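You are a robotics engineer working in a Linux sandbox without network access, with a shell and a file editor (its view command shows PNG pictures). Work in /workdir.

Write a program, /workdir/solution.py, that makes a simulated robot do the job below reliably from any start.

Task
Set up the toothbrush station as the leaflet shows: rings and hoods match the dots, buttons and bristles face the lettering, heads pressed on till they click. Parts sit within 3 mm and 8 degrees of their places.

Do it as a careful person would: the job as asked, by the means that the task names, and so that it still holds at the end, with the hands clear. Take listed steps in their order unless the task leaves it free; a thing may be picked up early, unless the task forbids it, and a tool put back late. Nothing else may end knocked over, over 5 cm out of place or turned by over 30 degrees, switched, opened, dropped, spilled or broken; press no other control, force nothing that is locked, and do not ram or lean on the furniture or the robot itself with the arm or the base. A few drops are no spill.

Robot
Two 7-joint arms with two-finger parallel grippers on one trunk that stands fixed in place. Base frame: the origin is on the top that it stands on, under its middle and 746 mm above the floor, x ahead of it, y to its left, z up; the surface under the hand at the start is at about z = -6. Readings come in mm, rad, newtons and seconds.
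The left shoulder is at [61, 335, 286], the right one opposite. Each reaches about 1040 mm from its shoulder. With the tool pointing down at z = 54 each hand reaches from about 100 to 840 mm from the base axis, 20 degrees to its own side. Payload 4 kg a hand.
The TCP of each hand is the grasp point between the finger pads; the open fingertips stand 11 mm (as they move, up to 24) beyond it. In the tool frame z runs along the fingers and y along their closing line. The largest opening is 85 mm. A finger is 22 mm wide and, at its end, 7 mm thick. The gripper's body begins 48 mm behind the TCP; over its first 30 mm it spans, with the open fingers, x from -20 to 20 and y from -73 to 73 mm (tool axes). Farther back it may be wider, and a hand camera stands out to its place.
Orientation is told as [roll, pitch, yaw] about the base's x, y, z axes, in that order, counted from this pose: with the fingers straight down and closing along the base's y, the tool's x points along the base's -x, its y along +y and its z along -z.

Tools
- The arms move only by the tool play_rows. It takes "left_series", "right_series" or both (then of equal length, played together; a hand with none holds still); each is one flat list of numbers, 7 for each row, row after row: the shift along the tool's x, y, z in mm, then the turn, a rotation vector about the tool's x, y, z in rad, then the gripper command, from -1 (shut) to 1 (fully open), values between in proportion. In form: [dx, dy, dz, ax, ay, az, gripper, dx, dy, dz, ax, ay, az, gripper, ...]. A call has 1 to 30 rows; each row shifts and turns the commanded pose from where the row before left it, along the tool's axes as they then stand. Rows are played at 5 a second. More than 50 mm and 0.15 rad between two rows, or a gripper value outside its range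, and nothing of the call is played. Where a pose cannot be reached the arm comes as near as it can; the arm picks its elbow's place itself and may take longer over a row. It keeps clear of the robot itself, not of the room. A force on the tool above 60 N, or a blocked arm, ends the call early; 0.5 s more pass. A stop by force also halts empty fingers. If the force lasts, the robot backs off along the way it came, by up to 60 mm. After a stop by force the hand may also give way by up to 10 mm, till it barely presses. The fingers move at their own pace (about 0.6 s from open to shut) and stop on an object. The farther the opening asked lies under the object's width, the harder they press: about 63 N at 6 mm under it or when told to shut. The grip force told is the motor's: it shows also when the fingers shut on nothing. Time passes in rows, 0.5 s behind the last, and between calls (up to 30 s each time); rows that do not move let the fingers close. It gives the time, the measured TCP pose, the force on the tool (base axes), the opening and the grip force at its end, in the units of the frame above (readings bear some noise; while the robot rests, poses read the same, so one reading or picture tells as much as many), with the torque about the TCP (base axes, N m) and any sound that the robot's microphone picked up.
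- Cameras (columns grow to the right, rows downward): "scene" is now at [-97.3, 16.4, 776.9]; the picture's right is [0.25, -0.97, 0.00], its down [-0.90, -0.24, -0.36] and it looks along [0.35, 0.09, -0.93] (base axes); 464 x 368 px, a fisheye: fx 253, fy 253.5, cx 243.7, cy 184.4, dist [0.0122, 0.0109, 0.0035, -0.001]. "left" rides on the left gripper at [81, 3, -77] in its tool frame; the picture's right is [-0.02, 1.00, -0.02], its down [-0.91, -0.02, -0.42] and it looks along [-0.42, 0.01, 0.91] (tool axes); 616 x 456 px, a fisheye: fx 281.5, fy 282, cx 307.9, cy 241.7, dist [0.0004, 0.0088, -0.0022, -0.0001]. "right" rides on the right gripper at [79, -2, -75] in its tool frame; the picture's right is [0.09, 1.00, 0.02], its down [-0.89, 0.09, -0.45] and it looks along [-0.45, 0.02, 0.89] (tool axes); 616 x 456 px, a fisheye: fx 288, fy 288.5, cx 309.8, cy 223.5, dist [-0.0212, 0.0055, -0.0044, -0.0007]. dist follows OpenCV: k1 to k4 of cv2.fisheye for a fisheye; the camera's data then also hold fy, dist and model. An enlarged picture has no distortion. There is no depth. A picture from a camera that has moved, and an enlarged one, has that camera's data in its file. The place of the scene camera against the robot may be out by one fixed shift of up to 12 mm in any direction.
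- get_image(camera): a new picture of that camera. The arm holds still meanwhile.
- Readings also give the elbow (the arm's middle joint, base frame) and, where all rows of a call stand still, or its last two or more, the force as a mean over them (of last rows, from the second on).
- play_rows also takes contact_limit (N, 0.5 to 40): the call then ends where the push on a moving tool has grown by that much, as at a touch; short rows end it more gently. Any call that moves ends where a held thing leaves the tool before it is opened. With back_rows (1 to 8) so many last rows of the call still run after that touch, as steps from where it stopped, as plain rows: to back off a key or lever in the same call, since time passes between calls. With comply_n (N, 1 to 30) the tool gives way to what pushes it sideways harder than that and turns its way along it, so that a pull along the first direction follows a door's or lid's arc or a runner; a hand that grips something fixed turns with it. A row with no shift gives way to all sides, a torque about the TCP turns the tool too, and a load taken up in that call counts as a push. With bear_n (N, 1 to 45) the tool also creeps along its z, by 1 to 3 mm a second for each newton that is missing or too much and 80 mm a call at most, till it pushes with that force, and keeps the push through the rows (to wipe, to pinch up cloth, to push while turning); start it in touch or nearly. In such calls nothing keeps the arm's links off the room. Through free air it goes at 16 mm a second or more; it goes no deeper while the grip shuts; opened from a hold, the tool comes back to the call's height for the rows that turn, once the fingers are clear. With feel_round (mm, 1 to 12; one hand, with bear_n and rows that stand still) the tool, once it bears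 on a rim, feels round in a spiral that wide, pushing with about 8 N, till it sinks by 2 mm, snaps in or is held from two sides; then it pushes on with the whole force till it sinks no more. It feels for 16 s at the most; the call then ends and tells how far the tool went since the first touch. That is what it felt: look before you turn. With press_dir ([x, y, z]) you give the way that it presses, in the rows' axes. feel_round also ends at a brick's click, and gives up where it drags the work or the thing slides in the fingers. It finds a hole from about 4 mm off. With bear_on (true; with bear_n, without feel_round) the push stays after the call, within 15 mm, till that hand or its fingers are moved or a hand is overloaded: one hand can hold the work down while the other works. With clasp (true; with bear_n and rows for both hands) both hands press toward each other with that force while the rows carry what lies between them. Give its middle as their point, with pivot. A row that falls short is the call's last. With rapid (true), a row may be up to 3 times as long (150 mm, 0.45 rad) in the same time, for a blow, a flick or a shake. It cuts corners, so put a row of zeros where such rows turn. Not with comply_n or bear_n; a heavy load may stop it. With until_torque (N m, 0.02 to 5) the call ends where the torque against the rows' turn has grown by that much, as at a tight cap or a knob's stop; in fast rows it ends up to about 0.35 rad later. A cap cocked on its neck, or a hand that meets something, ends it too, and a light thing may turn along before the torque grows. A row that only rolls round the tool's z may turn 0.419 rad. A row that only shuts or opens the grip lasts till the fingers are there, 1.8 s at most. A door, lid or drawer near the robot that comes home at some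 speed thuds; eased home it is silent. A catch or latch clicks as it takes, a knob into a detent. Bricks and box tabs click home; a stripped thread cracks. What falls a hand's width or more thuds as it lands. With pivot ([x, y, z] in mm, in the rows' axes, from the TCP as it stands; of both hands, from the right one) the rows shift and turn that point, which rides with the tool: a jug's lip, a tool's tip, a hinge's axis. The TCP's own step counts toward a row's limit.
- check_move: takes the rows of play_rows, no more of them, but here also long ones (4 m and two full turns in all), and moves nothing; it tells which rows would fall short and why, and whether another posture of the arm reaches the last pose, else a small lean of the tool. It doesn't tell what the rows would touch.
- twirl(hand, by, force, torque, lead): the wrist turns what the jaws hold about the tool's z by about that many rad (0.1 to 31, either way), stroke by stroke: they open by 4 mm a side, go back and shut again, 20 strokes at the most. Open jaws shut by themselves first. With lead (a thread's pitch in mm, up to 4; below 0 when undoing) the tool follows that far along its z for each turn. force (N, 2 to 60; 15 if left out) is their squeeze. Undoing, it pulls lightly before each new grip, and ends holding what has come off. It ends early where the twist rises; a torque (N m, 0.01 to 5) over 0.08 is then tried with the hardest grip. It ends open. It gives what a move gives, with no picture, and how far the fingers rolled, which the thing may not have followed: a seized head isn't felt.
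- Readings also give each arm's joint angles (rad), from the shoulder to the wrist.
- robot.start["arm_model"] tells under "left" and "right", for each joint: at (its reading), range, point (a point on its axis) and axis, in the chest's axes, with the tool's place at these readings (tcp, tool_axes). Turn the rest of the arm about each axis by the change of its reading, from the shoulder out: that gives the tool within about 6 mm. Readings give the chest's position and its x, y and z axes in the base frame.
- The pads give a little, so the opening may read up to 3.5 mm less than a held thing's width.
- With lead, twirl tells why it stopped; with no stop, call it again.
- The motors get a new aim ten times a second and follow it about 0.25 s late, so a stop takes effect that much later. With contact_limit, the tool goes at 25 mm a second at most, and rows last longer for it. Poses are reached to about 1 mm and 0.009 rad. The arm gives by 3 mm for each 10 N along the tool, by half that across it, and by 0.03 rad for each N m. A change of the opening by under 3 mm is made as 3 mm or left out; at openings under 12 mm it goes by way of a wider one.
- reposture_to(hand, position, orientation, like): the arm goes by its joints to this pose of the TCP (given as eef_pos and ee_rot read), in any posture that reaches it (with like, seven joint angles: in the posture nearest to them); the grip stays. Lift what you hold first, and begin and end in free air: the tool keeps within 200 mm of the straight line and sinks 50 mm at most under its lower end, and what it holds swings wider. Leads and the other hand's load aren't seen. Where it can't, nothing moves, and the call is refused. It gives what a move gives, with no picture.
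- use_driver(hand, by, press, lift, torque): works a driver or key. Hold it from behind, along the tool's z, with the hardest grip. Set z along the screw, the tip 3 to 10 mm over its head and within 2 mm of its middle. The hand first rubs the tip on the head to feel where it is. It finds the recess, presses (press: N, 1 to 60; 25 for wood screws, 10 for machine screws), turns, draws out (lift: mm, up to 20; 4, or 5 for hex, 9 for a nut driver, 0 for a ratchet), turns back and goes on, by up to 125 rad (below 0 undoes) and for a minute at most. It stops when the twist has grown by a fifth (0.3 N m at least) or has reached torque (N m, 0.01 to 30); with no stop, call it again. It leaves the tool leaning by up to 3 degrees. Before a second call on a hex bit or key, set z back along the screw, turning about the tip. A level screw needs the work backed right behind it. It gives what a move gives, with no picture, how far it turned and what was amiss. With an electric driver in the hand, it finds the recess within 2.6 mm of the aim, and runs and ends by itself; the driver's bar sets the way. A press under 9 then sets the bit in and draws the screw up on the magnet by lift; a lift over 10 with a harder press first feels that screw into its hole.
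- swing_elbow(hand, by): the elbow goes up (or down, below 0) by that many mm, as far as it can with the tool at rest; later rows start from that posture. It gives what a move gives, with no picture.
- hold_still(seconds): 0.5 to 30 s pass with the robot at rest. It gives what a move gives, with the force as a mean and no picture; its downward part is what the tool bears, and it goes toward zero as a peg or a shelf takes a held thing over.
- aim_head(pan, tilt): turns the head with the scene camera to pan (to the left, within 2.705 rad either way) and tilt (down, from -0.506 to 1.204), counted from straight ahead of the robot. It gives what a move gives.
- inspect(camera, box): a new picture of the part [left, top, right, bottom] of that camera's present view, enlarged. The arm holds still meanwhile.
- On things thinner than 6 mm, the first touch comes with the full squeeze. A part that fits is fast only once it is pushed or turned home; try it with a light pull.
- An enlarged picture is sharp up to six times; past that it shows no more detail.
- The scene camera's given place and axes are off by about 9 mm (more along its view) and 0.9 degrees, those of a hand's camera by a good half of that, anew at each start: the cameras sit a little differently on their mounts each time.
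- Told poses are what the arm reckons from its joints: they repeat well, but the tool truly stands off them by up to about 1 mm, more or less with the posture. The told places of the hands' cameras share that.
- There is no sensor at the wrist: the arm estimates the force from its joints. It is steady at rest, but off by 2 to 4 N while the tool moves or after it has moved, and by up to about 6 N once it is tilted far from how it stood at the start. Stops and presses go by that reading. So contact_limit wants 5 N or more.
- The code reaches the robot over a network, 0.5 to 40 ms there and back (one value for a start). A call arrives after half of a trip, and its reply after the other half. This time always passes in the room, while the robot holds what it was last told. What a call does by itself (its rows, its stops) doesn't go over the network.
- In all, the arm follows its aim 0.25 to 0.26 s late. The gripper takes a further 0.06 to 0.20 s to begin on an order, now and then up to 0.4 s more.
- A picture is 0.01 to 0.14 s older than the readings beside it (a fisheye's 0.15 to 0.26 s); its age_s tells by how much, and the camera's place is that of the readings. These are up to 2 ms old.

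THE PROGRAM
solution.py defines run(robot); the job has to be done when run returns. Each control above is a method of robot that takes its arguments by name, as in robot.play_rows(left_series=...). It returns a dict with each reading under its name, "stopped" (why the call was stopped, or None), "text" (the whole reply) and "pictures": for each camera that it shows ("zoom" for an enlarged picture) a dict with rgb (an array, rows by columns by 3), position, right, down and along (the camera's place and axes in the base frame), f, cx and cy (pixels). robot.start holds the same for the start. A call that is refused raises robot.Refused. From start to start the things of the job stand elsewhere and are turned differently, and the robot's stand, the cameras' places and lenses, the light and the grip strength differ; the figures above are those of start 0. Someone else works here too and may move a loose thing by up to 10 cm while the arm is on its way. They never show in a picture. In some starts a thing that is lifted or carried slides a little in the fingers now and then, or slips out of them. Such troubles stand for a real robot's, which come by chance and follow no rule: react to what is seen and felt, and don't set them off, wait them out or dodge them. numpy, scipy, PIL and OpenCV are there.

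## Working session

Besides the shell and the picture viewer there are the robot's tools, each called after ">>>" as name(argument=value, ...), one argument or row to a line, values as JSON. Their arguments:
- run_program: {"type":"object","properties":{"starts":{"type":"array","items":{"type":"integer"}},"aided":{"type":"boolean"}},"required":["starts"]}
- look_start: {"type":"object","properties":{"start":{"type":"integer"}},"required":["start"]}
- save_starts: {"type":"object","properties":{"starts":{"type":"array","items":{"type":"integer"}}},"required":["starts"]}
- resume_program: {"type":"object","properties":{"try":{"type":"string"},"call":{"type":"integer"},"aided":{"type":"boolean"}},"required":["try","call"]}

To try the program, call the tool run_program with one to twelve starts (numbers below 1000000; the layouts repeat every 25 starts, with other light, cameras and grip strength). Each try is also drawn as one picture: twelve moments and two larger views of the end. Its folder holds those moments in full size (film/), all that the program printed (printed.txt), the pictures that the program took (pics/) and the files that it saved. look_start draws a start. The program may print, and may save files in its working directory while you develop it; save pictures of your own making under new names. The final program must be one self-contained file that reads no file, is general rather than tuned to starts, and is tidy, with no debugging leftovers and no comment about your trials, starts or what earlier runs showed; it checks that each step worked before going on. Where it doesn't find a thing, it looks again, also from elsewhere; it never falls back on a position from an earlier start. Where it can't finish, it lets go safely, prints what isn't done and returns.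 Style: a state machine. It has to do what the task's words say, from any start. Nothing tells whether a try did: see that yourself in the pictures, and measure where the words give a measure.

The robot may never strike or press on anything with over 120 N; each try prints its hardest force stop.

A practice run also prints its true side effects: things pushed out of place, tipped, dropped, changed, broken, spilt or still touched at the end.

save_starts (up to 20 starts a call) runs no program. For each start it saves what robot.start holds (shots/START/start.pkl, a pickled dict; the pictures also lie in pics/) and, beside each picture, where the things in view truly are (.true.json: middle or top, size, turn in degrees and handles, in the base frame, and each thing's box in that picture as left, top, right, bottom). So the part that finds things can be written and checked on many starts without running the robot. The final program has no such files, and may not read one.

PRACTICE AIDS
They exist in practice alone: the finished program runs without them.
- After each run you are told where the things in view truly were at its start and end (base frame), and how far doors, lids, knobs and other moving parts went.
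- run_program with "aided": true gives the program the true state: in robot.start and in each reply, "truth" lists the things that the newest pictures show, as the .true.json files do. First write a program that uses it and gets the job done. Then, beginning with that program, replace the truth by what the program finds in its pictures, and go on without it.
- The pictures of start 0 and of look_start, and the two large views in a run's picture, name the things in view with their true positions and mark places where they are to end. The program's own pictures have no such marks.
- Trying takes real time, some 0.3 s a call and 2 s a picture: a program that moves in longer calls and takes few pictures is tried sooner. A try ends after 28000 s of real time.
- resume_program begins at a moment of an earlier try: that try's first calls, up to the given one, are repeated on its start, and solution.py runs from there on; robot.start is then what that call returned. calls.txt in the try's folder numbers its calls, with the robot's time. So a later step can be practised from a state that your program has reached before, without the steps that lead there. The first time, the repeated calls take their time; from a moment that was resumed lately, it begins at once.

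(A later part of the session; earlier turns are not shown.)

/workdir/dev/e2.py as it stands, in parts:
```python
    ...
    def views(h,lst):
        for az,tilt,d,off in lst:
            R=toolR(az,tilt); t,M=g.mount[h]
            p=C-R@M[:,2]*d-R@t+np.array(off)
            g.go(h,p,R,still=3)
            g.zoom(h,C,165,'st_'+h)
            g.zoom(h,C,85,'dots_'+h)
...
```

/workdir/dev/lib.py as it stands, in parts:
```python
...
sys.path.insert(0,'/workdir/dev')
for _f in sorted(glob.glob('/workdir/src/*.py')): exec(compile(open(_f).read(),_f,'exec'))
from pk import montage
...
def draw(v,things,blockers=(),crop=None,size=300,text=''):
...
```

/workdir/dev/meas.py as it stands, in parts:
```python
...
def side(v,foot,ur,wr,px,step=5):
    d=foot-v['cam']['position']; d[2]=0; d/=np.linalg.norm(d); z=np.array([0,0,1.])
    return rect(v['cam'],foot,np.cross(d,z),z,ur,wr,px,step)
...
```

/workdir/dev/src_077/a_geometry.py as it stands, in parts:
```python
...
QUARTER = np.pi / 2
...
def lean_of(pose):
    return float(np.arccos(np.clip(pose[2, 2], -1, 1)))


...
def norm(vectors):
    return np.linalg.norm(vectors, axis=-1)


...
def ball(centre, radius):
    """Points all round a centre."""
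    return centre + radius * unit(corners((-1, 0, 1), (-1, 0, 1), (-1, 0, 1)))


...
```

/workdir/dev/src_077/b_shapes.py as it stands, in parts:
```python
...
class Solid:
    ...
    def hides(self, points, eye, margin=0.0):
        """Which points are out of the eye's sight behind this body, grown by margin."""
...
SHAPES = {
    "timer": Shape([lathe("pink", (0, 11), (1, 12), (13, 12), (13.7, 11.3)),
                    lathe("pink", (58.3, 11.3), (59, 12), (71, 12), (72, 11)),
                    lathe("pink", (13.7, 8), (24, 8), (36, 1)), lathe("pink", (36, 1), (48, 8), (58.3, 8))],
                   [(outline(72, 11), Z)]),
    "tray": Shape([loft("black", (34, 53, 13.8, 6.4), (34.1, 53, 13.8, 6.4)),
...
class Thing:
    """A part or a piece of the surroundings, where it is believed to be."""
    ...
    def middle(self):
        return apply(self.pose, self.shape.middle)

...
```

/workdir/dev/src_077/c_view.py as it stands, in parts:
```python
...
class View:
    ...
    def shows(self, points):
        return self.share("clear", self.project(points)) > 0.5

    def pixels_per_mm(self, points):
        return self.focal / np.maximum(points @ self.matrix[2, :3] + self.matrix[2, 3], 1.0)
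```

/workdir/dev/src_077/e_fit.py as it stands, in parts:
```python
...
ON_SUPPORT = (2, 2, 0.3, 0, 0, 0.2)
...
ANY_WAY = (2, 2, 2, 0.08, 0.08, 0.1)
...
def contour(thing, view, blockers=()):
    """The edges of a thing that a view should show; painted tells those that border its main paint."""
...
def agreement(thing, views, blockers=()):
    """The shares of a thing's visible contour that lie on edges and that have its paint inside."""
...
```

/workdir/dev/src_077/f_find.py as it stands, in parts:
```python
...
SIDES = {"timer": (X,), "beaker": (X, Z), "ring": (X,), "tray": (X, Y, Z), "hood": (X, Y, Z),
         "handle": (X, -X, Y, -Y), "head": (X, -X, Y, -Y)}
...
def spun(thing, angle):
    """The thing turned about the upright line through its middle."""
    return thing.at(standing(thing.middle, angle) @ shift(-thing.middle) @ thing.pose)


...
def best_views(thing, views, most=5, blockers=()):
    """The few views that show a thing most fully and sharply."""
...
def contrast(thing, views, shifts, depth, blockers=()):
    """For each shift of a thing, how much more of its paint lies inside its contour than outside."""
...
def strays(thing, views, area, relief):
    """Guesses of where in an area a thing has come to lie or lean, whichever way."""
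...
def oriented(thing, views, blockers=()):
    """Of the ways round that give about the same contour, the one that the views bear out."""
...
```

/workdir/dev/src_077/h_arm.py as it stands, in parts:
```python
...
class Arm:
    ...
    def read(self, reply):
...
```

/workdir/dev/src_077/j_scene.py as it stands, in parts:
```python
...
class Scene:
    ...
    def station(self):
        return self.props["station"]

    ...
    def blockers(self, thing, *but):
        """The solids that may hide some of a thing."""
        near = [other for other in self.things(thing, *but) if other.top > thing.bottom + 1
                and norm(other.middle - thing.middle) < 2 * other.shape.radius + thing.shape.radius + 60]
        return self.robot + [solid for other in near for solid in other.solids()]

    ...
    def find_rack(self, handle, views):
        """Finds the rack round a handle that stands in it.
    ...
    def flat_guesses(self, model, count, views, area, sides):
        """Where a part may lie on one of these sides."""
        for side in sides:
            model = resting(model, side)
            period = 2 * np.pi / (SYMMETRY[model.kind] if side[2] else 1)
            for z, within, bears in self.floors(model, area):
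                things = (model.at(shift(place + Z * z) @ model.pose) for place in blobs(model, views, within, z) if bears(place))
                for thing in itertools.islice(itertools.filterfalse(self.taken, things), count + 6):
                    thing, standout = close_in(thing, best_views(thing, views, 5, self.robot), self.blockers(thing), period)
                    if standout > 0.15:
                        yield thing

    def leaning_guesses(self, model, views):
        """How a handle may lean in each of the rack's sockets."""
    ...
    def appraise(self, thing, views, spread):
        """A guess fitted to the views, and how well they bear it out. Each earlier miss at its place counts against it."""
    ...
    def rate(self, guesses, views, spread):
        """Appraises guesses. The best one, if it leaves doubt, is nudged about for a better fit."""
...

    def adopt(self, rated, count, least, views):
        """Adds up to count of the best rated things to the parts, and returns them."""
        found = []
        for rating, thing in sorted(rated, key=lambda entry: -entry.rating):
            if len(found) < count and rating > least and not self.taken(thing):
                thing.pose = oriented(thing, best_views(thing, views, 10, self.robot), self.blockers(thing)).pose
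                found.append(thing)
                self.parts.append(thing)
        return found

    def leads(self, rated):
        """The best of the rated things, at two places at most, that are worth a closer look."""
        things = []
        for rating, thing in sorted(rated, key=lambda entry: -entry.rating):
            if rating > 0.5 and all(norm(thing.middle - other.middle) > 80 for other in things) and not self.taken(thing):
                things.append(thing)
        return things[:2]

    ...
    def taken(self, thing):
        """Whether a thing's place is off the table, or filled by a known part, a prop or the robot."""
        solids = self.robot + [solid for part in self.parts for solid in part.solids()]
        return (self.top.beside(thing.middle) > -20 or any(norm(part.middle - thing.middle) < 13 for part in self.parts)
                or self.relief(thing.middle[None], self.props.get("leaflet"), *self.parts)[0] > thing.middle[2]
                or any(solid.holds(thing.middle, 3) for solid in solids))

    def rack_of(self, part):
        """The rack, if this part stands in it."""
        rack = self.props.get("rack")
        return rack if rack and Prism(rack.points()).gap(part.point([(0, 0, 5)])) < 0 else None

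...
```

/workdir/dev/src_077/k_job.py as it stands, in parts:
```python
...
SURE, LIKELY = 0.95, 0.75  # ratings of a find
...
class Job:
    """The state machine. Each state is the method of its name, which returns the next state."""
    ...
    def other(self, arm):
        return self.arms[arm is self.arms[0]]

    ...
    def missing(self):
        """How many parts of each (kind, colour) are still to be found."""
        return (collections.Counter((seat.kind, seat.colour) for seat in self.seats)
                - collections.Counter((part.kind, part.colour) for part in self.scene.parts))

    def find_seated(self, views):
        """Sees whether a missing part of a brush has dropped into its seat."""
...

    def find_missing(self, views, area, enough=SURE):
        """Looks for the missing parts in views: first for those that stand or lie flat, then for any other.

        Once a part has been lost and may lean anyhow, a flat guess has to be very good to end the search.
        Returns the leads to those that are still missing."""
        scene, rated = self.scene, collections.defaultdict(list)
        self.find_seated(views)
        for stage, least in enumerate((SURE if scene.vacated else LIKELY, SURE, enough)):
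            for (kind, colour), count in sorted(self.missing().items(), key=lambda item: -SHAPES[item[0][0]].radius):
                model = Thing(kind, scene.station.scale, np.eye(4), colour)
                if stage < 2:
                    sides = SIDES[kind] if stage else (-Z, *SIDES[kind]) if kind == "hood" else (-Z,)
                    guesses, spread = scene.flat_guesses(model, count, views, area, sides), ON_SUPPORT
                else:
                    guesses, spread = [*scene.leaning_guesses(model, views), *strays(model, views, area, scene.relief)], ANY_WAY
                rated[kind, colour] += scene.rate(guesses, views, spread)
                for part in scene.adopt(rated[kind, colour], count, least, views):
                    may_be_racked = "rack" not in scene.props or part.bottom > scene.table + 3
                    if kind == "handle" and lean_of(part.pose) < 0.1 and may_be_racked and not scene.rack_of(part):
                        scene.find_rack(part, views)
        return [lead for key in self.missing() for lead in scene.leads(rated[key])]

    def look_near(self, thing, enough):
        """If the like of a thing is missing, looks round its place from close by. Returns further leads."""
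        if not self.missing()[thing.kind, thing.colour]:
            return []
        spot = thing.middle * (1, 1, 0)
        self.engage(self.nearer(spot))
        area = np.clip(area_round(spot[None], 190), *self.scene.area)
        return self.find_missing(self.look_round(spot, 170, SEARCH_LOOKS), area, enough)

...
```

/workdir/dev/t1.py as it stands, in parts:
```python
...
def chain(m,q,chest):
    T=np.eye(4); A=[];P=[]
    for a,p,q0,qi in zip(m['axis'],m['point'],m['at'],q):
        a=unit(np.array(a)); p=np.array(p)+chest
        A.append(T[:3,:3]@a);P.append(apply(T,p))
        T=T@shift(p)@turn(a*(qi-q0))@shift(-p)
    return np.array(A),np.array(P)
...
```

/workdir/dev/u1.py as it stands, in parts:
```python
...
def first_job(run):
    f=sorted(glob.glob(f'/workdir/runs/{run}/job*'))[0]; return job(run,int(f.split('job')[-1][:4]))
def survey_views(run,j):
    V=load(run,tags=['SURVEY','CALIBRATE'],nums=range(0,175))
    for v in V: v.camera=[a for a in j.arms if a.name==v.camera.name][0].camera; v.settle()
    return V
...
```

View /workdir/pics/a.png

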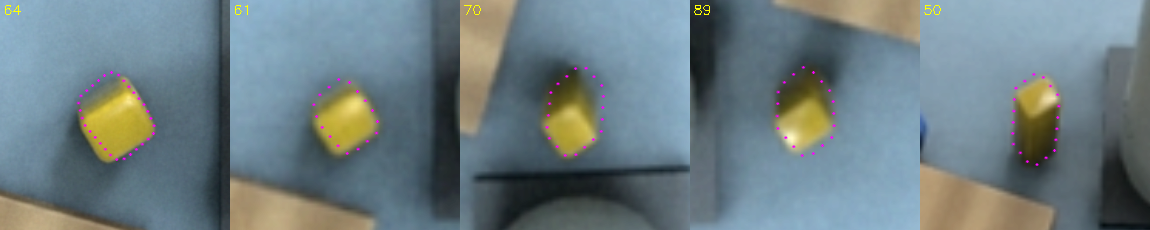

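```bash
cd /workdir/dev && cat ed.py; cat > e1.py <<'EOF'
import re
def sub(f,a,b):
    p='/workdir/src/'+f; s=open(p).read(); assert s.count(a)==1,(f,a,s.count(a)); open(p,'w').write(s.replace(a,b))
sub('j_scene.py','''    def adopt(self, rated, count, least, views):
        """Adds up to count of the best rated things to the parts, and returns them."""
        found = []
        for rating, thing in sorted(rated, key=lambda entry: -entry.rating):
            if len(found) < count and rating > least and not self.taken(thing):
                thing.pose = oriented(thing, best_views(thing, views, 10, self.robot), self.blockers(thing)).pose
                found.append(thing)
                self.parts.append(thing)
        return found
''','''    def add(self, part, views):
        """Adds a part, the right way round, and with an upright handle the rack that it may stand in."""
        part.pose = oriented(part, best_views(part, views, 10, self.robot), self.blockers(part)).pose
        self.parts.append(part)
        may_be_racked = "rack" not in self.props or part.bottom > self.table + 3
        if part.kind == "handle" and lean_of(part.pose) < 0.1 and may_be_racked and not self.rack_of(part):
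            self.find_rack(part, views)
''')
sub('j_scene.py','''                    if standout > 0.15:
                        yield thing
''','''                    if standout > 0.15:
                        yield from (thing, spun(thing, QUARTER)) if model.kind == "hood" and side[2] else [thing]
''')
s=open('/workdir/src/k_job.py').read()
a=s.index('    def find_missing('); b=s.index('    def look_near(')
s=s[:a]+'''    def adopt(self, rated, least, views):
        """Takes the best rated things for parts, as long as their like is missing."""
        for rating, thing in sorted(rated, key=lambda entry: -entry.rating):
            if rating > least and self.missing()[thing.kind, thing.colour] and not self.scene.taken(thing):
                self.scene.add(thing, views)

    def find_missing(self, views, area, enough=SURE):
        """Looks for the missing parts in views: first for those that stand or lie flat, then for any other.

        A flat guess has to be very good to end the search where a part has been lost and may lean anyhow,
        or where another part has the same colour. Returns the leads to those that are still missing."""
        scene, rated = self.scene, collections.defaultdict(list)
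        self.find_seated(views)
        for stage in range(3):
            for (kind, colour), count in sorted(self.missing().items(), key=lambda item: -SHAPES[item[0][0]].radius):
                model = Thing(kind, scene.station.scale, np.eye(4), colour)
                if stage < 2:
                    sides = SIDES[kind] if stage else (-Z, *SIDES[kind]) if kind == "hood" else (-Z,)
                    guesses, spread = scene.flat_guesses(model, count, views, area, sides), ON_SUPPORT
                else:
                    guesses, spread = [*scene.leaning_guesses(model, views), *strays(model, views, area, scene.relief)], ANY_WAY
                rated[kind, colour] += scene.rate(guesses, views, spread)
                self.adopt(rated[kind, colour], SURE if stage or colour or scene.vacated else LIKELY, views)
        self.adopt(itertools.chain(*rated.values()), enough, views)
        return [lead for key in self.missing() for lead in scene.leads(rated[key])]

'''+s[b:]
open('/workdir/src/k_job.py','w').write(s)
EOF
python e1.py; grep -n "adopt" hook.py ../src/*.py; cat hook.py; ls ../runs | tail -60 | tr '\n' ' '
```

```text
def sub(f,a,b):
    f='/workdir/'+f; s=open(f).read(); assert s.count(a)==1,(f,a,s.count(a)); open(f,'w').write(s.replace(a,b))
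def between(f,a,b,new):
    f='/workdir/'+f; s=open(f).read(); i=s.index(a); j=s.index(b,i) if b else len(s); open(f,'w').write(s[:i]+new+s[j:])
../src/k_job.py:220:    def adopt(self, rated, least, views):
../src/k_job.py:242:                self.adopt(rated[kind, colour], SURE if stage or colour or scene.vacated else LIKELY, views)
../src/k_job.py:243:        self.adopt(itertools.chain(*rated.values()), enough, views)
import pickle,time
_LOG=open('log.txt','w'); _N=[0,0]
np.set_printoptions(precision=2,suppress=True,linewidth=200)
def log(*a): print(*a,file=_LOG,flush=True)
class Spy:
    def __init__(s,robot):
        s._r=robot; s.start=robot.start; s.Refused=robot.Refused; s.truth=robot.start.get('truth')
    def __getattr__(s,k):
        f=getattr(s._r,k)
        def g(**kw):
            try: r=f(**kw)
            except s.Refused as e:
                log('   REFUSED',k,e); raise
            _N[0]+=1; s.last=r
            if r.get('pictures'): s.truth=r.get('truth')
            if k=='inspect' and kw['camera']=='scene': pickle.dump(r['pictures']['zoom'],open('s%04d.pkl'%_N[0],'wb'))
            h=kw.get('hand') or ('left' if 'left_series' in kw else 'right')
            ex=[l for l in r['text'].split('\n') if l and not l.startswith(('t:','left_','right_','chest','head pan','left joints','right joints'))]
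            if h+'_eef_pos' in r:
                o={a:b for a,b in kw.items() if 'series' not in a and a not in('position','orientation','like','hand')}
                log('   #%d %.1f'%(_N[0],r['t']),k[:4],len(kw.get(h+'_series',[]))//7,o or '',h[0],r[h+'_eef_pos'],r[h+'_ee_rot'],'F',r[h+'_ft_force'],'Tz',r[h+'_ft_torque'][2],'o',r[h+'_opening'],r[h+'_gripper_force'],'q',np.round(r[h+'_joint angles'],1).tolist(),r['stopped'] or '',ex or '',('E',r[h+'_elbow']) if _N[0]<20 else '')
            elif k=='check_move' and 'every row' not in r['text']: log('   #%d'%_N[0],r['text'][:400])
            return r
        return g
_look=Arm.look
def _spy_look(self,points):
    v=_look(self,points); r=self.robot.last; c=dict(r['pictures']['zoom']); v.number=_N[0]
    c['rgb']=cv2.imencode('.png',c['rgb'])[1]
    pickle.dump(dict(cam=c,hand=self.name,pose=self.pose,opening=self.opening,truth=r.get('truth'),correction=self.camera.correction,bias=self.camera.bias,je=self.camera.joint_errors,twists=v.twists,white=self.camera.white,tag=getattr(self,'tag','')),open('v%04d.pkl'%_N[0],'wb'))
    log('   look #%d'%_N[0],getattr(self,'tag',''))
    return v
Arm.look=_spy_look
def _ps(P): return '(%.1f %.1f %.1f | %.1f° lean %.1f°)'%(*P[:3,3],np.degrees(yaw_of(P)),np.degrees(lean_of(P)))
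_J=[None]
def _vs(th):
    c=[t for t in (_J[0].robot.truth or []) if t['name'].endswith(str(th))]
    if not c: return ''
    t=min(c,key=lambda t:norm(th.middle-t['centre']))
    if norm(th.middle-t['centre'])>20 and th.kind in('head','handle','beaker'): return ''
    return ' TRUTH-err %s %.1f° tilt %s'%(np.round(th.middle-t['centre'],1),np.degrees(wrap(yaw_of(th.pose)-np.radians(t['yaw']),2*np.pi/SYMMETRY[th.kind]))*(SYMMETRY[th.kind]<3),t['tilt'])
def _wrap(name):
    f=getattr(Job,name)
    def g(self):
        _J[0]=self
        for a in self.arms: a.tag=name.upper()+(' '+self.move.part.kind if self.move else '')
        log('>>',name.upper(),'#%d'%_N[0]); t=time.process_time()
        K=self.scene.things() if self.scene else []; U=self.unexamined() if self.scene else []; H=self.held; P=None if H is None else self.place; I=[(s,s.part) for s in self.seats if s.part and not s.inspected]
        try: r=f(self)
        except Exception as e: log('!! EXC',name,'#%d'%_N[0],type(e).__name__,[l for l in str(e).split('\n') if not l.startswith(('t:','left_','right_','chest','head pan','left joints','right joints'))]); raise
        m=self.move
        try:
          if name in('find','search'):
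              for th in self.scene.things() if self.scene else ():
                  if th not in K: log(' =' if self.surveys==1 and name=='find' else '!! found' if th in self.scene.parts else ' =',th,_ps(th.pose),np.round(th.scale,3) if th not in self.scene.parts else '',_vs(th))
              for kind,colour in self.missing() if self.scene else ():
                  log('!! missing',kind,colour,[(t['centre'],t['tilt']) for t in self.robot.truth or [] if t['name'].endswith((colour+' ' if colour else '')+kind) and all(norm(p.middle-t['centre'])>10 for p in self.scene.parts)])
          if name=='locate' and self.scene: log(' = located',_ps(self.scene.station.pose),self.scene.station.scale,[a.name for a in self.workers])
          if name=='choose' and r.name in('APPROACH','WRENCH'): log('==','#%d'%_N[0],m.part,'' if self.seat else 'WRENCH !!' if m.brace else 'TWIST' if self.scene.rack_of(m.part.at(m.goal)) else 'DETOUR !!',m.arm.name,'cost %.1f'%m.cost,'tilt %.2f %.2f'%(np.pi-lean_of(m.pick),np.pi-lean_of(m.goal@m.grasp)),'w %.1f'%m.width,m.opening,'grasp',m.grasp[:3,3],_ps(m.part.pose),'cpu %.1f'%(time.process_time()-t))
          if name=='examine': log(' * examine',[(_ps(p.pose),_vs(p)) for p in U[:1]],'rack',_ps(self.scene.props['rack'].pose) if 'rack' in self.scene.props else '')
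          if name=='aim':
              D=self.held; log(' * aim',m.part,'foot',(D-H)[:3,3],'rot',np.degrees(rotvec(D@inverse(H))),_AG[0],_vs(m.part),'goal',(self.goal-m.goal)[:3,3])
          if name in('insert','press'): log(' *',name,m.part,(m.arm.pose-P)[:3,3],r.name,'clicks',m.arm.clicks)
          if name=='inspect':
              for s,p in I:
                  G=s.goal(self.scene.station); log(' * inspect',p,'OK' if s.part else 'BAD !!',p.middle-p.at(G).middle,'%.1f° lean %.1f°'%(np.degrees(wrap(yaw_of(p.pose)-yaw_of(G),2*np.pi/SYMMETRY[p.kind])),np.degrees(lean_of(p.pose))),getattr(p,'ag',0),_vs(p))
          if r.name in('SEARCH','RECOVER','SURVEY') and name!='prepare' or (name,r.name) in(('verify','INSPECT'),('insert','AIM'),('approach','CHOOSE')): log('!!',name,'->',r.name,'#%d'%_N[0],m and m.part,[str(p) for p in self.lost])
          if name in('choose','aim','press','inspect','search','recover'):
              R=self.robot; self.robot=None
              for a in self.arms: a.robot=None
              try: open('job%04d_%s.pkl'%(_N[0],r.name),'wb').write(_dumps(self))
              finally:
                  self.robot=R
                  for a in self.arms: a.robot=R
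        except Exception:
          import traceback; log('!! HOOK',traceback.format_exc())
        return r
    setattr(Job,name,g)
import io
class _P(pickle.Pickler):
    def persistent_id(s,o):
        if isinstance(o,type) and globals().get(o.__name__) is o: return o.__name__
class _U(pickle.Unpickler):
    def persistent_load(s,n): return globals()[n]
def _dumps(o): b=io.BytesIO(); _P(b).dump(o); return b.getvalue()
if 'Job' in globals():
    for _s in State:
        if hasattr(Job,_s.name.lower()): _wrap(_s.name.lower())
    _fr=Scene.find_rack
    def _fr2(self,*a):
        o=self.props.get('rack'); _fr(self,*a); n=self.props.get('rack'); log(' * rack',n and _ps(n.pose),'SAME' if n is o else '')
    Scene.find_rack=_fr2
    _track=Scene.track
    def _tr(self,th,*a,**k):
        P=th.pose; r=_track(self,th,*a,**k); log(' * track',th,r,(th.pose-P)[:3,3],'%.1f°'%np.degrees(wrap(yaw_of(th.pose)-yaw_of(P))),_AG[0],_vs(th)); return r
    Scene.track=_tr
if 'run' in globals(): run2=run
def run(robot):
    robot=Spy(robot); t0=time.time()
    try: run2(robot)
    except Exception:
        import traceback; print(traceback.format_exc()[-300:]); log(traceback.format_exc())
    log('wall',time.time()-t0,'cpu',time.process_time())
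def fix_old(j):
    if j.scene and not hasattr(j,'workers'):
        j.workers=j.arms; s=j.scene; s.walls=[]
        c=s.top.centre if hasattr(s,'top') else None
        y=yaw_of(s.station.pose)
        s.lay_top(s.station.pose@shift(Y*60) if c is None else standing((*c,s.table),y+wrap(heading(s.top.axes[:,0])-y,QUARTER)))
        for a in j.arms: a.walls=s.walls
def load_job(robot,path):
    j=_U(open('/workdir/runs/'+path,'rb')).load(); j.robot=robot; fix_old(j)
    for a in j.arms: a.robot=robot; a.read(robot.start); a.aim=a.pose if norm((a.aim-a.pose)[:3,3])>14 else a.aim
    _N[0]=int(path.split('job')[-1][:4])
    return j
_play=Arm.play
def _pl(self,rows,goal,**o):
    r=_play(self,rows,goal,**o)
    if norm(np.array(rows).ravel())>0: log('     err',self.name[0],self.tag.replace(' ','_'),len(rows),'feel' if o else 'move',int(r),*np.round((self.pose-goal)[:3,3],1),*np.round(rotvec(self.pose@inverse(goal))*1000))
    return r
Arm.play=_pl
_AG=[0]; _ag=agreement
def agreement(th,*a,**k):
    r=_ag(th,*a,**k); _AG[0]=th.ag=np.array(r); return r
066_start122 067_start111 067_start120 067_start121 067_start124 067_start143 067_start144 068_start200 068_start203 068_start206 068_start209 068_start212 068_start215 069_start215 070_start201 070_start204 070_start207 070_start210 070_start213 070_start215 071_start202 071_start205 071_start208 071_start211 071_start214 071_start215 072_start215 072_start216 072_start217 072_start218 072_start219 072_start220 073_start217 074_start221 074_start222 074_start223 074_start224 074_start300 074_start301 075_start302 075_start303 075_start304 075_start305 075_start306 075_start307 076_start222 076_start306 077_start306 077_start308 077_start309 077_start310 077_start311 077_start312 078_start313 078_start314 078_start315 078_start316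 078_start317 078_start318 079_start313 
```

```bash
cd /workdir/dev && cat > u3.py <<'EOF'
from u1 import *
import sys
def ad(self, rated, least, views):
    for rating, thing in sorted(rated, key=lambda entry: -entry.rating):
        if rating > least and self.missing()[thing.kind, thing.colour] and not self.scene.taken(thing):
            self.scene.add(thing, views); R.append((str(thing),round(float(rating),2)))
Job.adopt=ad
for run in sys.argv[1:]:
    try:
        j=first_job(run)
        for a in j.arms:
            if not hasattr(a.camera,'joint_errors'): a.camera.joint_errors=np.zeros(7)
        V=survey_views(run,j); old=j.scene.parts; j.scene.parts=[]; j.scene.props.pop('rack',None); R=[]
        t=time.time(); L=j.find_missing(V,j.scene.area)
        diff=[(str(p),p.middle.round()) for p in j.scene.parts if not any(str(o)==str(p) and norm(o.middle-p.middle)<4 and abs(lean_of(o.pose)-lean_of(p.pose))<.3 for o in old)]
        print(run,len(V),'%.0fs'%(time.time()-t),'low',[r for r in R if r[1]<1.0],'missing',dict(j.missing()),'leads',[(str(l),l.middle.round()) for l in L],'diff',diff,flush=True)
    except Exception as e: print(run,'ERR',repr(e))
EOF
export OMP_NUM_THREADS=1 OPENBLAS_NUM_THREADS=1
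python u3.py 079_start313 072_start21{5,6,7,8,9} 072_start220 071_start2{02,05,08,11,14} > u3a.txt 2>&1 &
python u3.py 070_start2{01,04,07,10,13} 068_start2{00,03,06,09,12} 067_start1{21,24} > u3b.txt 2>&1; wait; cat u3a.txt u3b.txt
```

```text
079_start313 52 56s low [] missing {('hood', 'yellow'): 1} leads [('yellow hood', array([ 154., -330.,   11.])), ('yellow hood', array([ 308., -282.,   19.]))] diff [('yellow ring', array([ 308., -283.,    5.]))]
072_start215 55 42s low [('handle', 0.93), ('handle', 0.92), ('yellow hood', 0.99)] missing {} leads [] diff []
072_start216 54 43s low [('handle', 0.93), ('handle', 0.86)] missing {} leads [] diff []
072_start217 50 39s low [('handle', 0.99)] missing {} leads [] diff []
072_start218 57 37s low [('handle', 0.99), ('handle', 0.98), ('handle', 0.97)] missing {} leads [] diff []
072_start219 54 36s low [('handle', 0.99), ('handle', 0.96), ('handle', 0.9)] missing {} leads [] diff []
072_start220 52 41s low [('handle', 0.95), ('handle', 0.88), ('handle', 0.84)] missing {} leads [] diff []
071_start202 58 43s low [('handle', 0.97), ('tray', 0.89)] missing {} leads [] diff []
071_start205 58 46s low [('handle', 0.98), ('handle', 0.96), ('blue ring', 0.99)] missing {} leads [] diff []
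071_start208 54 39s low [('handle', 0.95), ('yellow hood', 0.96)] missing {} leads [] diff []
071_start211 57 42s low [('handle', 0.93), ('yellow ring', 0.95)] missing {} leads [] diff []
071_start214 58 34s low [('handle', 0.97), ('handle', 0.92)] missing {} leads [] diff []
070_start201 56 45s low [('handle', 0.96), ('tray', 0.96)] missing {} leads [] diff [('yellow ring', array([ 154., -522.,   47.]))]
070_start204 57 45s low [('yellow ring', 0.97)] missing {} leads [] diff []
070_start207 57 41s low [('handle', 0.98), ('tray', 0.99)] missing {} leads [] diff []
070_start210 52 41s low [('handle', 0.95)] missing {} leads [] diff []
070_start213 54 53s low [('yellow ring', 0.99)] missing {('hood', 'yellow'): 1} leads [('yellow hood', array([ 153., -328.,   10.])), ('yellow hood', array([ 309., -282.,   20.]))] diff [('yellow ring', array([ 306., -280.,    7.]))]
068_start200 ERR IndexError('list index out of range')
068_start203 ERR IndexError('list index out of range')
068_start206 ERR IndexError('list index out of range')
068_start209 ERR IndexError('list index out of range')
068_start212 ERR IndexError('list index out of range')
067_start121 54 38s low [('handle', 0.96), ('tray', 0.92)] missing {} leads [] diff []
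067_start124 52 35s low [('handle', 0.81)] missing {} leads [] diff []
```

```bash
cd /workdir && grep -n "yellow\|= board\|= rack" runs/070_start201/log.txt | head -12; grep -n "yellow" runs/070_start213/log.txt | head -12; ls runs/070_start201 | grep -v pkl; grep -i "yellow" runs/070_start201/*.txt | grep -v log.txt | head
```

```text
164: = board (220.1 -488.1 -2.9 | 88.7° lean 0.0°) [0.93 1.03 1.  ] 
165: = rack (309.5 176.5 -2.9 | 82.2° lean 0.0°) 1.007 
180: = yellow hood (150.5 -522.6 7.1 | 51.8° lean 0.0°)  
184: = yellow ring (25.0 -243.4 -3.2 | -1.5° lean 0.0°)  
1090:== #583 yellow ring  right cost 14.5 tilt 0.65 0.65 w 21.5 36 grasp [ 7.93  0.   25.71] (25.0 -243.4 -3.2 | -1.5° lean 0.0°) cpu 0.5
1098: * track yellow ring True [ 1.13  1.86 -0.05] 0.0° [0.82 0.78] 
1102: * track yellow ring True [ 0.25 -0.2  -0.11] 0.0° [0.89 0.75] 
1120: * aim yellow ring foot [ 0.07 -0.02 -0.  ] rot [ 0.07  0.5  -0.12] [0.84 0.47]  goal [-1.19 -0.46  0.09]
1126: * insert yellow ring [ 0.07 -0.18 -0.06] RELEASE clicks 0
1133: * track yellow ring True [0.5  0.43 0.  ] -0.0° [0.92 0.46] 
1191: * inspect yellow ring OK [-0.91  0.14  0.  ] -0.0° lean 0.0° [0.9  0.86] 
1640:== #827 yellow hood  right cost 11.5 tilt 0.25 0.25 w 19.4 33 grasp [-0.    3.26 29.88] (150.5 -522.6 7.1 | 51.8° lean 0.0°) cpu 0.2
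201: = yellow ring (306.6 -279.7 -3.5 | 1.4° lean 0.0°)  
204: = yellow hood (153.2 -327.7 -3.6 | 121.4° lean 0.0°)  
1230:== #641 yellow ring DETOUR !! right cost 31.9 tilt 0.32 0.32 w 21.9 40 grasp [ 3.2  -2.19 30.51] (306.6 -279.7 -3.5 | 1.4° lean 0.0°) cpu 4.8
1239: * track yellow ring True [ 0.2  -1.44  0.  ] 0.0° [0.72 0.79] 
1243: * track yellow ring True [-1.77 -0.86  0.18] 0.0° [0.68 0.7 ] 
1261: * aim yellow ring foot [-4.08 -2.71  0.54] rot [  1.48 -10.35  -0.13] [0.63 0.4 ]  goal [0. 0. 0.]
1267: * insert yellow ring [ 0.52  0.23 -0.85] RELEASE clicks 0
1274: * track yellow ring True [ 6.92 -1.56 -0.04] -0.0° [0.96 0.78] 
1276:== #662 yellow ring  right cost 10.6 tilt 0.00 0.00 w 20.3 34 grasp [-0.    0.   26.16] (176.9 138.4 -3.6 | -0.0° lean 0.0°) cpu 1.2
1281: * track yellow ring True [-1.47  0.2  -0.  ] 0.0° [0.91 0.22] 
1285: * track yellow ring True [ 0.09  0.55 -0.03] -0.0° [0.92 0.29] 
1303: * aim yellow ring foot [0.45 0.14 0.06] rot [-0.16 -0.72 -0.  ] [0.93 0.24]  goal [-0.44  0.53  0.01]
calls.txt
film.png
log.txt
printed.txt
solution.py
```

```bash
cd /workdir/dev && sed -n 1,170p ../src/e_fit.py && cat > u4.py <<'EOF'
from u1 import *
run='070_start201'; j=first_job(run)
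for a in j.arms:
    if not hasattr(a.camera,'joint_errors'): a.camera.joint_errors=np.zeros(7)
V=survey_views(run,j)
s=j.scene
s.parts=[p for p in s.parts if str(p)!='yellow ring']
_a=Job.adopt; ALL=[]
def ad(self,rated,least,views):
    rated=list(rated); ALL[:]=rated
    print(least,[(round(float(r),2),t.middle.round(),round(np.degrees(lean_of(t.pose)))) for r,t in sorted(rated,key=lambda e:-e.rating)[:6]])
Job.adopt=ad
j.find_missing(V,s.area)
rows=[]
for t in s.leads(ALL):
    bv=best_views(t,V,5,s.robot); B=s.blockers(t)
    print(t.middle,agreement(t,bv,B),contrast(t,bv,np.zeros((1,3)),1.2,B),[(v.number,v.eye.round(),len(contour(t,v,B).points)) for v in bv])
    rows.append(np.hstack([draw(v,[t],B,crop=ball(t.middle,35),size=230,text='%d'%v.number) for v in bv]))
w=max(i.shape[1] for i in rows)
cv2.imwrite('/workdir/pics/a.png',np.vstack([np.pad(i,((0,0),(0,w-i.shape[1]),(0,0))) for i in rows])[...,::-1])
EOF
python u4.py
```

```text
# ---------------------------------------------------------------- fitting a shape to pictures

GRAZING = 0.12
DRIFT = 0.003  # by how much of their range views from different postures disagree
SCATTER = np.vstack([np.zeros(7), np.random.default_rng(0).normal(size=(39, 7))])
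# How far off a thing may be: three shifts and three turns.
ON_SUPPORT = (2, 2, 0.3, 0, 0, 0.2)
NEARBY = (2, 2, 0.3, 0.004, 0.004, 0.15)
IN_HAND = (1.5, 1, 0.5, 0.02, 0.03, 0.03)
IN_SEAT = (1.5, 1.5, 1.5, 0.02, 0.02, 0.1)
ON_SHAFT = (1.5, 1.5, 1.5, 0.02, 0.02, 0)  # how a head is turned shows only from close above
ANY_WAY = (2, 2, 2, 0.08, 0.08, 0.1)
STATION_PLAY = (1.5, 1.5, 0.3, 0, 0, 0.002)
HOST_PLAY = (1.5, 1.5, 0.3, 0.005, 0.005, 0.01)

Contour = collections.namedtuple("Contour", "points normals painted")


def trace(curve, view):
    """Evenly spaced points round the convex outline of some points, with its outward normals in the picture."""
    pixels = view.project(curve)
    order = cv2.convexHull(pixels.astype(np.float32), returnPoints=False)[:, 0]
    sides = np.roll(pixels[order], -1, 0) - pixels[order]
    ends = np.cumsum(norm(sides))
    count = int(np.clip(2.5 * np.sqrt(ends[-1]), 8, 140))
    way = (np.arange(count) + 0.5) / count * ends[-1]
    side = np.searchsorted(ends, way)
    share = ((ends[side] - way) / np.maximum(norm(sides[side]), 1e-9))[:, None]
    points = curve[order][side] * share + np.roll(curve[order], -1, 0)[side] * (1 - share)
    return points, unit(sides[side])[:, ::-1] * (1, -1)


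def contour(thing, view, blockers=()):
    """The edges of a thing that a view should show; painted tells those that border its main paint."""
    solids = thing.solids()
    curves = [solid.points for solid in solids]
    for curve, facing in thing.shape.marks:
        curve = apply(thing.pose, curve)
        if unit(view.eye - curve.mean(0)) @ thing.pose[:3, :3] @ facing > GRAZING:
            curves.append(curve)
    traces = [trace(curve, view) for curve in curves]
    points, normals = (np.vstack(column) for column in zip(*traces))
    owner = np.repeat(np.arange(len(traces)), [len(found) for found, _ in traces])
    painted = np.isin(owner, [index for index, solid in enumerate(solids) if solid.paint == solids[0].paint])
    pixels = view.project(points)
    seen = view.contains(pixels, 6)
    for index, solid in enumerate(solids if len(solids) > 1 else ()):
        covered = solid.hides(points, view.eye, -0.2)
        if solid.paint == solids[0].paint:
            covered |= painted & solid.hides(points, 2 * points - view.eye, 0.1)
        seen &= ~covered | (owner == index)
    low, high = pixels.min(0), pixels.max(0)
    for solid in (*view.screens, *blockers):
        spread = view.project(solid.points)
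        if (spread.min(0) < high).all() and (spread.max(0) > low).all():
            seen[seen] = ~solid.hides(points[seen], view.eye, 0.6)
    return Contour(points[seen], normals[seen], painted[seen])


def edges_near(view, edge, reach):
    """The clearest steps of colour across a contour: their offsets in mm and their strengths from 0 to 1."""
    zoom = view.pixels_per_mm(edge.points)
    span = int(max(reach * zoom.mean(), 3)) + 3
    steps = np.arange(-span, span + 1)
    lines = view.project(edge.points)[:, None] + edge.normals[:, None] * steps[:, None]
    along = edge.normals[:, None, ::-1] * (1.5, -1.5)
    tone = tone_of(np.mean([sample(view.rgb, lines + side * along) for side in (-1, 0, 1)], 0) + 6)
    change = norm((tone[:, 4:] + tone[:, 3:-1] - tone[:, 1:-3] - tone[:, :-4]) * (1.0, 1.0, 0.5))
    change *= view.contains(lines[:, 2:-2], 4)
    before, here, after = change[:, :-2], change[:, 1:-1], change[:, 2:]
    height = np.where((here > before) & (here >= after), here, 0)
    offsets = steps[3:-3] + 0.5 * (after - before) / np.maximum(2 * here - before - after, 1e-6)
    rows, best = np.arange(len(height))[:, None], np.argsort(-height, 1)[:, :4]
    height = height[rows, best]
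    strength = ramp(height, 0.04, 0.14) * np.sqrt(height / np.maximum(height[:, :1], 1e-6))
    return np.where(height > 0, offsets[rows, best], 0) / zoom[:, None], strength


def blur_of(view, edge):
    """How closely, in mm, a contour can be expected to meet the edges in a view."""
    zoom = view.pixels_per_mm(edge.points)
    return np.hypot(0.8 / zoom, 0.2 + view.focal / zoom / 1000)


def looks_round(thing, views):
    """Whether the views can't tell how a thing is turned about its own axis."""
    if thing.kind == "handle":
        return all(unit(thing.middle - view.eye) @ thing.pose[:3, 1] < 1.5 * GRAZING for view in views)
    return SYMMETRY[thing.kind] > 2


def descend(errors, slopes, offsets, strength, blur, slack):
    """Moves each of many guessed errors to where it meets most edges. Returns the likeliest outcome."""
    for share in (1.0, 1.0, 0.8, 0.6, 0.5, 0.4, 0.3):
        gaps = offsets - (errors @ slopes.T)[..., None]
        weights = strength * np.exp(-0.5 * gaps ** 2 / ((share * slack) ** 2 + blur[:, None] ** 2))
        support = weights.sum(-1) + 0.15
        likelihood = 0.25 * np.log(support).sum(-1) - 0.5 * (errors ** 2).sum(-1)
        weights *= (0.25 / support / blur ** 2)[..., None]
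        normal = (slopes.T * weights.sum(-1)[:, None]) @ slopes + np.eye(slopes.shape[1])
        errors = np.linalg.solve(normal, ((weights * offsets).sum(-1) @ slopes)[..., None])[..., 0]
    return errors[likelihood.argmax()]


def fit(thing, views, spread, blockers=(), frame=None, reach=5.0):
    """The thing moved onto the edges in views.

    spread tells how far it may be off: three shifts and three turns, along the axes of frame."""
    frame = shift(thing.point((0, 0, thing.shape.middle[2]))) if frame is None else frame
    drifts = [DRIFT * norm(view.eye - thing.middle) * (len(views) > 1) for view in views]
    spread = np.array([*spread, 0.03 * (thing.kind == "leaflet"), *np.repeat(drifts, 2)])
    if looks_round(thing, views) and abs(thing.pose[:3, 2] @ frame[:3, 2]) > 0.9:
        spread[5] = 0
    error = np.zeros(len(spread))

    def moved():
        step = error * spread
        return thing.at(frame @ shift(step[:3]) @ turn(step[3:6]) @ inverse(frame) @ thing.pose).grown(step[6])

    for width, guesses in ((reach, 1.3 * SCATTER), (reach / 2, 0.6 * SCATTER[:12]), (1.5, SCATTER[:1])):
        columns, found = [], moved()
        for index, view in enumerate(views):
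            own = slice(7 + 2 * index, 9 + 2 * index)
            edge = contour(found, view, blockers)
            if len(edge.points) < 6:
                continue
            edge.points[:] += view.pose[:3, :2] @ (error * spread)[own]
            pixels = view.project(edge.points)
            across = (edge.normals @ view.matrix[:2, :3]
                      - (edge.normals * pixels).sum(1)[:, None] * view.matrix[2, :3]) / view.focal
            lever = np.cross(edge.points - frame[:3, 3], across)
            swell = ((edge.points - thing.pose[:3, 3]) * across).sum(1)
            slopes = np.zeros((len(across), len(spread)))
            slopes[:, :7] = np.column_stack([across @ frame[:3, :3], lever @ frame[:3, :3], swell])
            slopes[:, own] = edge.normals
            slopes *= spread
            offsets, strength = edges_near(view, edge, width)
            columns.append((slopes, offsets + (slopes @ error)[:, None], strength, blur_of(view, edge)))
        if not columns:
            break
        guesses = error + np.pad(guesses, ((0, 0), (0, 2 * len(views))))
        error = descend(guesses, *(np.concatenate(column) for column in zip(*columns)), width / 4)
    return moved()


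def agreement(thing, views, blockers=()):
    """The shares of a thing's visible contour that lie on edges and that have its paint inside."""
    hits, paints = [], []
    for view in views:
        edge = contour(thing, view, blockers)
        if len(edge.points) < 6:
            continue
        offsets, strength = edges_near(view, edge, 1.5)
        blur = blur_of(view, edge)
        hits += list((np.minimum(1.5 * strength, 1) * np.exp(-0.25 * (offsets / blur[:, None]) ** 2)).max(1))
        depth = (blur + 0.7) * view.pixels_per_mm(edge.points)
        if thing.paint in (*HUES, *GREYS):
            inside = view.project(edge.points) - edge.normals * depth[:, None]
            paints += list(view.share(thing.paint, inside)[edge.painted])
    return sum(hits) / (len(hits) + 3), sum(paints) / (len(paints) + 3)


def best_fit(guesses, views, spread, blockers=(), frame=None):
    """Fits each guess. Returns the one that the views bear out best with least change, the first if in doubt."""
    found = [fit(guess, views, spread, blockers, frame) for guess in guesses]
    scores = np.array([agreement(thing, views, blockers) for thing in found]) @ (1, 0.3)
    scores -= [0.02 * norm(thing.middle - guess.middle) for thing, guess in zip(found, guesses)]
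    scores[0] += 0.04
    return found[scores.argmax()]
0.95 [(0.89, array([  25., -243.,    1.]), 0), (0.88, array([  25., -243.,    1.]), 0), (0.88, array([  25., -243.,    1.]), 0), (0.88, array([  25., -244.,    1.]), 0), (0.88, array([  25., -243.,    1.]), 0), (0.88, array([  25., -244.,    1.]), 0)]
0.95 [(0.89, array([  25., -243.,    1.]), 0), (0.88, array([  25., -243.,    1.]), 0), (0.88, array([  25., -243.,    1.]), 0), (0.88, array([  25., -244.,    1.]), 0), (0.88, array([  25., -243.,    1.]), 0), (0.88, array([  25., -244.,    1.]), 0)]
0.95 [(1.09, array([ 154., -522.,   47.]), 103), (1.07, array([ 154., -522.,   48.]), 77), (1.06, array([ 154., -522.,   47.]), 77), (1.05, array([ 154., -522.,   47.]), 103), (1.03, array([ 154., -522.,   47.]), 103), (1.0, array([ 154., -522.,   47.]), 77)]
0.95 [(1.09, array([ 154., -522.,   47.]), 103), (1.07, array([ 154., -522.,   48.]), 77), (1.06, array([ 154., -522.,   47.]), 77), (1.05, array([ 154., -522.,   47.]), 103), (1.03, array([ 154., -522.,   47.]), 103), (1.0, array([ 154., -522.,   47.]), 77)]
[ 153.87 -522.15   47.44] (np.float64(0.7517304545042948), np.float32(0.9660553)) [0.67] [(64, array([ 149., -575.,  441.]), 27), (67, array([ 149., -575.,  441.]), 26), (63, array([ 149., -575.,  441.]), 23), (61, array([ 149., -575.,  441.]), 14), (76, array([ 470., -498.,  440.]), 0)]
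[  24.97 -243.37    1.19] (np.float64(0.7910211757247552), np.float32(0.18424727)) [0.16] [(52, array([139.,  96., 434.]), 46), (48, array([139.,  96., 434.]), 28), (95, array([191., -89., 441.]), 7), (98, array([191., -89., 441.]), 7)]
```

View /workdir/pics/a.png

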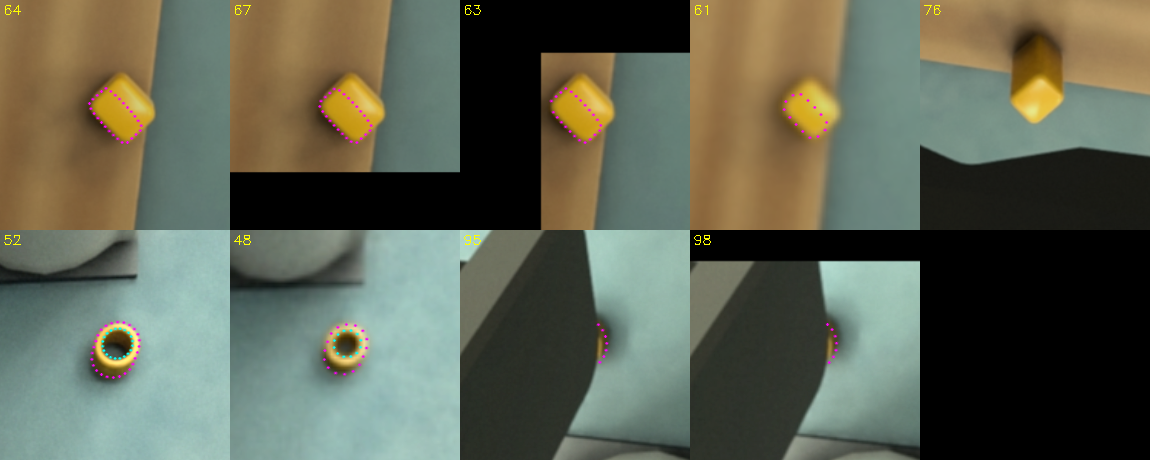

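```bash
cd /workdir/dev && grep -n "best_views" ../src/*.py | cut -c1-170; cat > u5.py <<'EOF'
from u1 import *
import sys,lib
old_bv=best_views
def new_bv(thing, views, most=5, blockers=()):
    points = thing.points()[::len(thing.shape.points) // 24 + 1]
    worth = []
    for view in views:
        seen = view.shows(points)
        for solid in blockers if seen.any() else ():
            seen &= ~solid.hides(points, view.eye)
        worth.append(seen.mean() ** 2 * view.pixels_per_mm(thing.middle))
    best = []
    for index in np.argsort(worth)[::-1]:
        if worth[index] > 0.02 and all(norm(view.eye - views[index].eye) > 5 for view in best):
            best.append(views[index])
    return best[:most]
for run in sys.argv[1:]:
    j=first_job(run)
    for a in j.arms:
        if not hasattr(a.camera,'joint_errors'): a.camera.joint_errors=np.zeros(7)
    V=survey_views(run,j); s=j.scene
    for name,bv in (('old',old_bv),('new',new_bv)):
        lib.best_views=bv
        T=sorted((round(float(s.appraise(p,V,ON_SUPPORT).rating),2),str(p)) for p in s.parts)
        F=[]
        for p in [p for p in s.parts if p.colour]+[next(p for p in s.parts if p.kind=='head')]:
            m=Thing(p.kind,s.station.scale,np.eye(4),p.colour)
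            r=s.rate(list(strays(m,V,s.area,s.relief)),V,ANY_WAY)
            if r:
                b=max(r,key=lambda e:e.rating); F.append((round(float(b.rating),2),str(p),b.thing.middle.round().astype(int).tolist()))
        print(run,name,'TRUE',T[:4],'med',T[10][0],'FALSE',sorted(F)[::-1][:3],flush=True)
EOF
export OMP_NUM_THREADS=1 OPENBLAS_NUM_THREADS=1
timeout 570 python u5.py 070_start201 070_start213 072_start216 072_start220 071_start208 > u3a.txt 2>&1 &
timeout 570 python u5.py 071_start211 070_start204 067_start124 071_start202 072_start215 > u3b.txt 2>&1; wait; cat u3a.txt u3b.txt
```

```text
../src/f_find.py:50:def best_views(thing, views, most=5, blockers=()):
../src/f_find.py:155:        yield from tumbled(thing, best_views(thing.at(shift(place)), views, 6), place, relief)
../src/j_scene.py:110:        rough, standout = max((close_in(guess, best_views(guess, views, 12), period=1.3) for guess in guesses),
../src/j_scene.py:113:            views = best_views(rough, views, 12)
../src/j_scene.py:141:        views = best_views(handle, views, 6, self.robot)
../src/j_scene.py:171:                    thing, standout = close_in(thing, best_views(thing, views, 5, self.robot), self.blockers(thing), period)
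../src/j_scene.py:181:            near = best_views(model.at(pivot), views, 5, self.robot)
../src/j_scene.py:186:        views, blockers = best_views(thing, views, 5, self.robot), self.blockers(thing)
../src/j_scene.py:208:        part.pose = oriented(part, best_views(part, views, 10, self.robot), self.blockers(part)).pose
070_start201 old TRUE [(0.84, 'yellow ring'), (0.96, 'tray'), (1.03, 'beaker'), (1.06, 'blue hood')] med 1.19 FALSE [(1.23, 'yellow hood', [152, -525, 50]), (1.09, 'yellow ring', [154, -522, 47]), (0.84, 'green ring', [389, -228, 21])]
070_start201 new TRUE [(0.93, 'yellow ring'), (0.96, 'tray'), (0.98, 'yellow hood'), (1.03, 'blue hood')] med 1.18 FALSE [(1.18, 'yellow hood', [151, -526, 50]), (1.07, 'yellow ring', [154, -522, 46]), (0.94, 'green ring', [390, -228, 21])]
070_start213 old TRUE [(0.87, 'yellow ring'), (0.9, 'yellow hood'), (1.04, 'beaker'), (1.04, 'tray')] med 1.25 FALSE [(0.9, 'head', [596, -105, 6]), (0.86, 'green ring', [330, -343, 22]), (0.82, 'blue ring', [130, -199, 22])]
070_start213 new TRUE [(0.68, 'yellow ring'), (0.85, 'yellow hood'), (1.05, 'beaker'), (1.05, 'tray')] med 1.24 FALSE [(1.07, 'red ring', [288, -80, 17]), (1.0, 'green ring', [331, -344, 19]), (0.97, 'head', [598, -99, -3])]
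072_start216 old TRUE [(1.02, 'tray'), (1.06, 'yellow hood'), (1.12, 'head'), (1.16, 'head')] med 1.25 FALSE [(1.02, 'blue ring', [385, -66, 21]), (1.0, 'red ring', [492, -219, 21]), (0.89, 'green ring', [242, 173, 25])]
072_start216 new TRUE [(1.0, 'yellow hood'), (1.02, 'tray'), (1.12, 'head'), (1.12, 'head')] med 1.26 FALSE [(1.04, 'red ring', [492, -218, 22]), (1.02, 'blue ring', [385, -66, 21]), (0.89, 'green ring', [242, 173, 25])]
072_start220 old TRUE [(1.03, 'head'), (1.04, 'tray'), (1.08, 'handle'), (1.09, 'handle')] med 1.18 FALSE [(1.03, 'yellow ring', [401, -284, 37]), (0.95, 'blue hood', [203, -408, 30]), (0.91, 'green ring', [266, -454, 23])]
072_start220 new TRUE [(0.98, 'head'), (1.02, 'tray'), (1.05, 'handle'), (1.06, 'green hood')] med 1.11 FALSE [(0.98, 'blue ring', [204, -407, 20]), (0.94, 'red ring', [333, -391, 31]), (0.8, 'yellow ring', [406, -277, 43])]
071_start208 old TRUE [(0.96, 'yellow hood'), (1.0, 'green hood'), (1.0, 'head'), (1.02, 'head')] med 1.14 FALSE [(1.05, 'head', [663, -56, 1]), (0.99, 'blue ring', [214, -335, 3]), (0.93, 'red ring', [154, -219, 22])]
071_start208 new TRUE [(0.95, 'head'), (0.95, 'yellow hood'), (0.97, 'green hood'), (0.98, 'tray')] med 1.13 FALSE [(1.07, 'blue ring', [215, -335, 0]), (1.02, 'red ring', [154, -219, 18]), (0.76, 'yellow ring', [209, -476, 19])]
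071_start211 old TRUE [(0.89, 'red hood'), (0.94, 'yellow ring'), (1.03, 'yellow hood'), (1.06, 'handle')] med 1.19 FALSE [(0.96, 'blue hood', [182, -426, 29]), (0.93, 'yellow ring', [12, -208, 2]), (0.92, 'green ring', [508, -244, 19])]
071_start211 new TRUE [(0.83, 'red hood'), (1.01, 'blue hood'), (1.02, 'handle'), (1.02, 'yellow hood')] med 1.15 FALSE [(1.03, 'blue ring', [183, -425, 23]), (0.98, 'green ring', [508, -244, 20]), (0.8, 'yellow ring', [14, -207, 9])]
070_start204 old TRUE [(0.74, 'yellow hood'), (0.96, 'yellow ring'), (1.0, 'tray'), (1.06, 'blue hood')] med 1.17 FALSE [(1.05, 'blue ring', [199, -366, 5]), (0.82, 'blue hood', [198, -369, 15]), (0.8, 'green ring', [208, -13, 15])]
070_start204 new TRUE [(0.68, 'yellow hood'), (0.95, 'tray'), (0.96, 'blue hood'), (1.0, 'yellow ring')] med 1.14 FALSE [(0.92, 'head', [685, 17, 1]), (0.88, 'red ring', [238, -190, 24]), (0.8, 'green ring', [208, -13, 15])]
067_start124 old TRUE [(1.05, 'tray'), (1.07, 'red hood'), (1.11, 'green hood'), (1.11, 'handle')] med 1.24 FALSE [(1.01, 'yellow ring', [214, -265, 24]), (1.0, 'green ring', [214, -396, 18]), (0.94, 'red ring', [260, -370, 22])]
067_start124 new TRUE [(1.04, 'green hood'), (1.04, 'tray'), (1.1, 'handle'), (1.1, 'red hood')] med 1.21 FALSE [(1.05, 'red ring', [261, -370, 15]), (1.03, 'yellow ring', [214, -265, 25]), (0.95, 'green ring', [213, -396, 18])]
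071_start202 old TRUE [(0.89, 'tray'), (0.9, 'yellow hood'), (1.09, 'head'), (1.1, 'head')] med 1.19 FALSE [(1.09, 'yellow hood', [78, -474, 32]), (1.04, 'yellow ring', [80, -473, 28]), (0.89, 'green ring', [192, -484, 35])]
071_start202 new TRUE [(0.76, 'yellow hood'), (0.92, 'tray'), (1.05, 'head'), (1.06, 'yellow ring')] med 1.2 FALSE [(1.03, 'yellow ring', [79, -473, 29]), (1.02, 'yellow hood', [80, -473, 30]), (0.99, 'red ring', [203, -539, 19])]
072_start215 old TRUE [(0.86, 'yellow hood'), (1.02, 'red hood'), (1.07, 'head'), (1.08, 'tray')] med 1.19 FALSE [(0.99, 'green hood', [213, -30, 32]), (0.86, 'blue ring', [236, -256, 1]), (0.83, 'green ring', [213, -28, 36])]
072_start215 new TRUE [(0.86, 'handle'), (0.91, 'yellow hood'), (1.01, 'red hood'), (1.02, 'head')] med 1.16 FALSE [(0.84, 'blue ring', [234, -253, 5]), (0.83, 'green ring', [215, -26, 18]), (0.82, 'blue hood', [234, -260, 8])]
```

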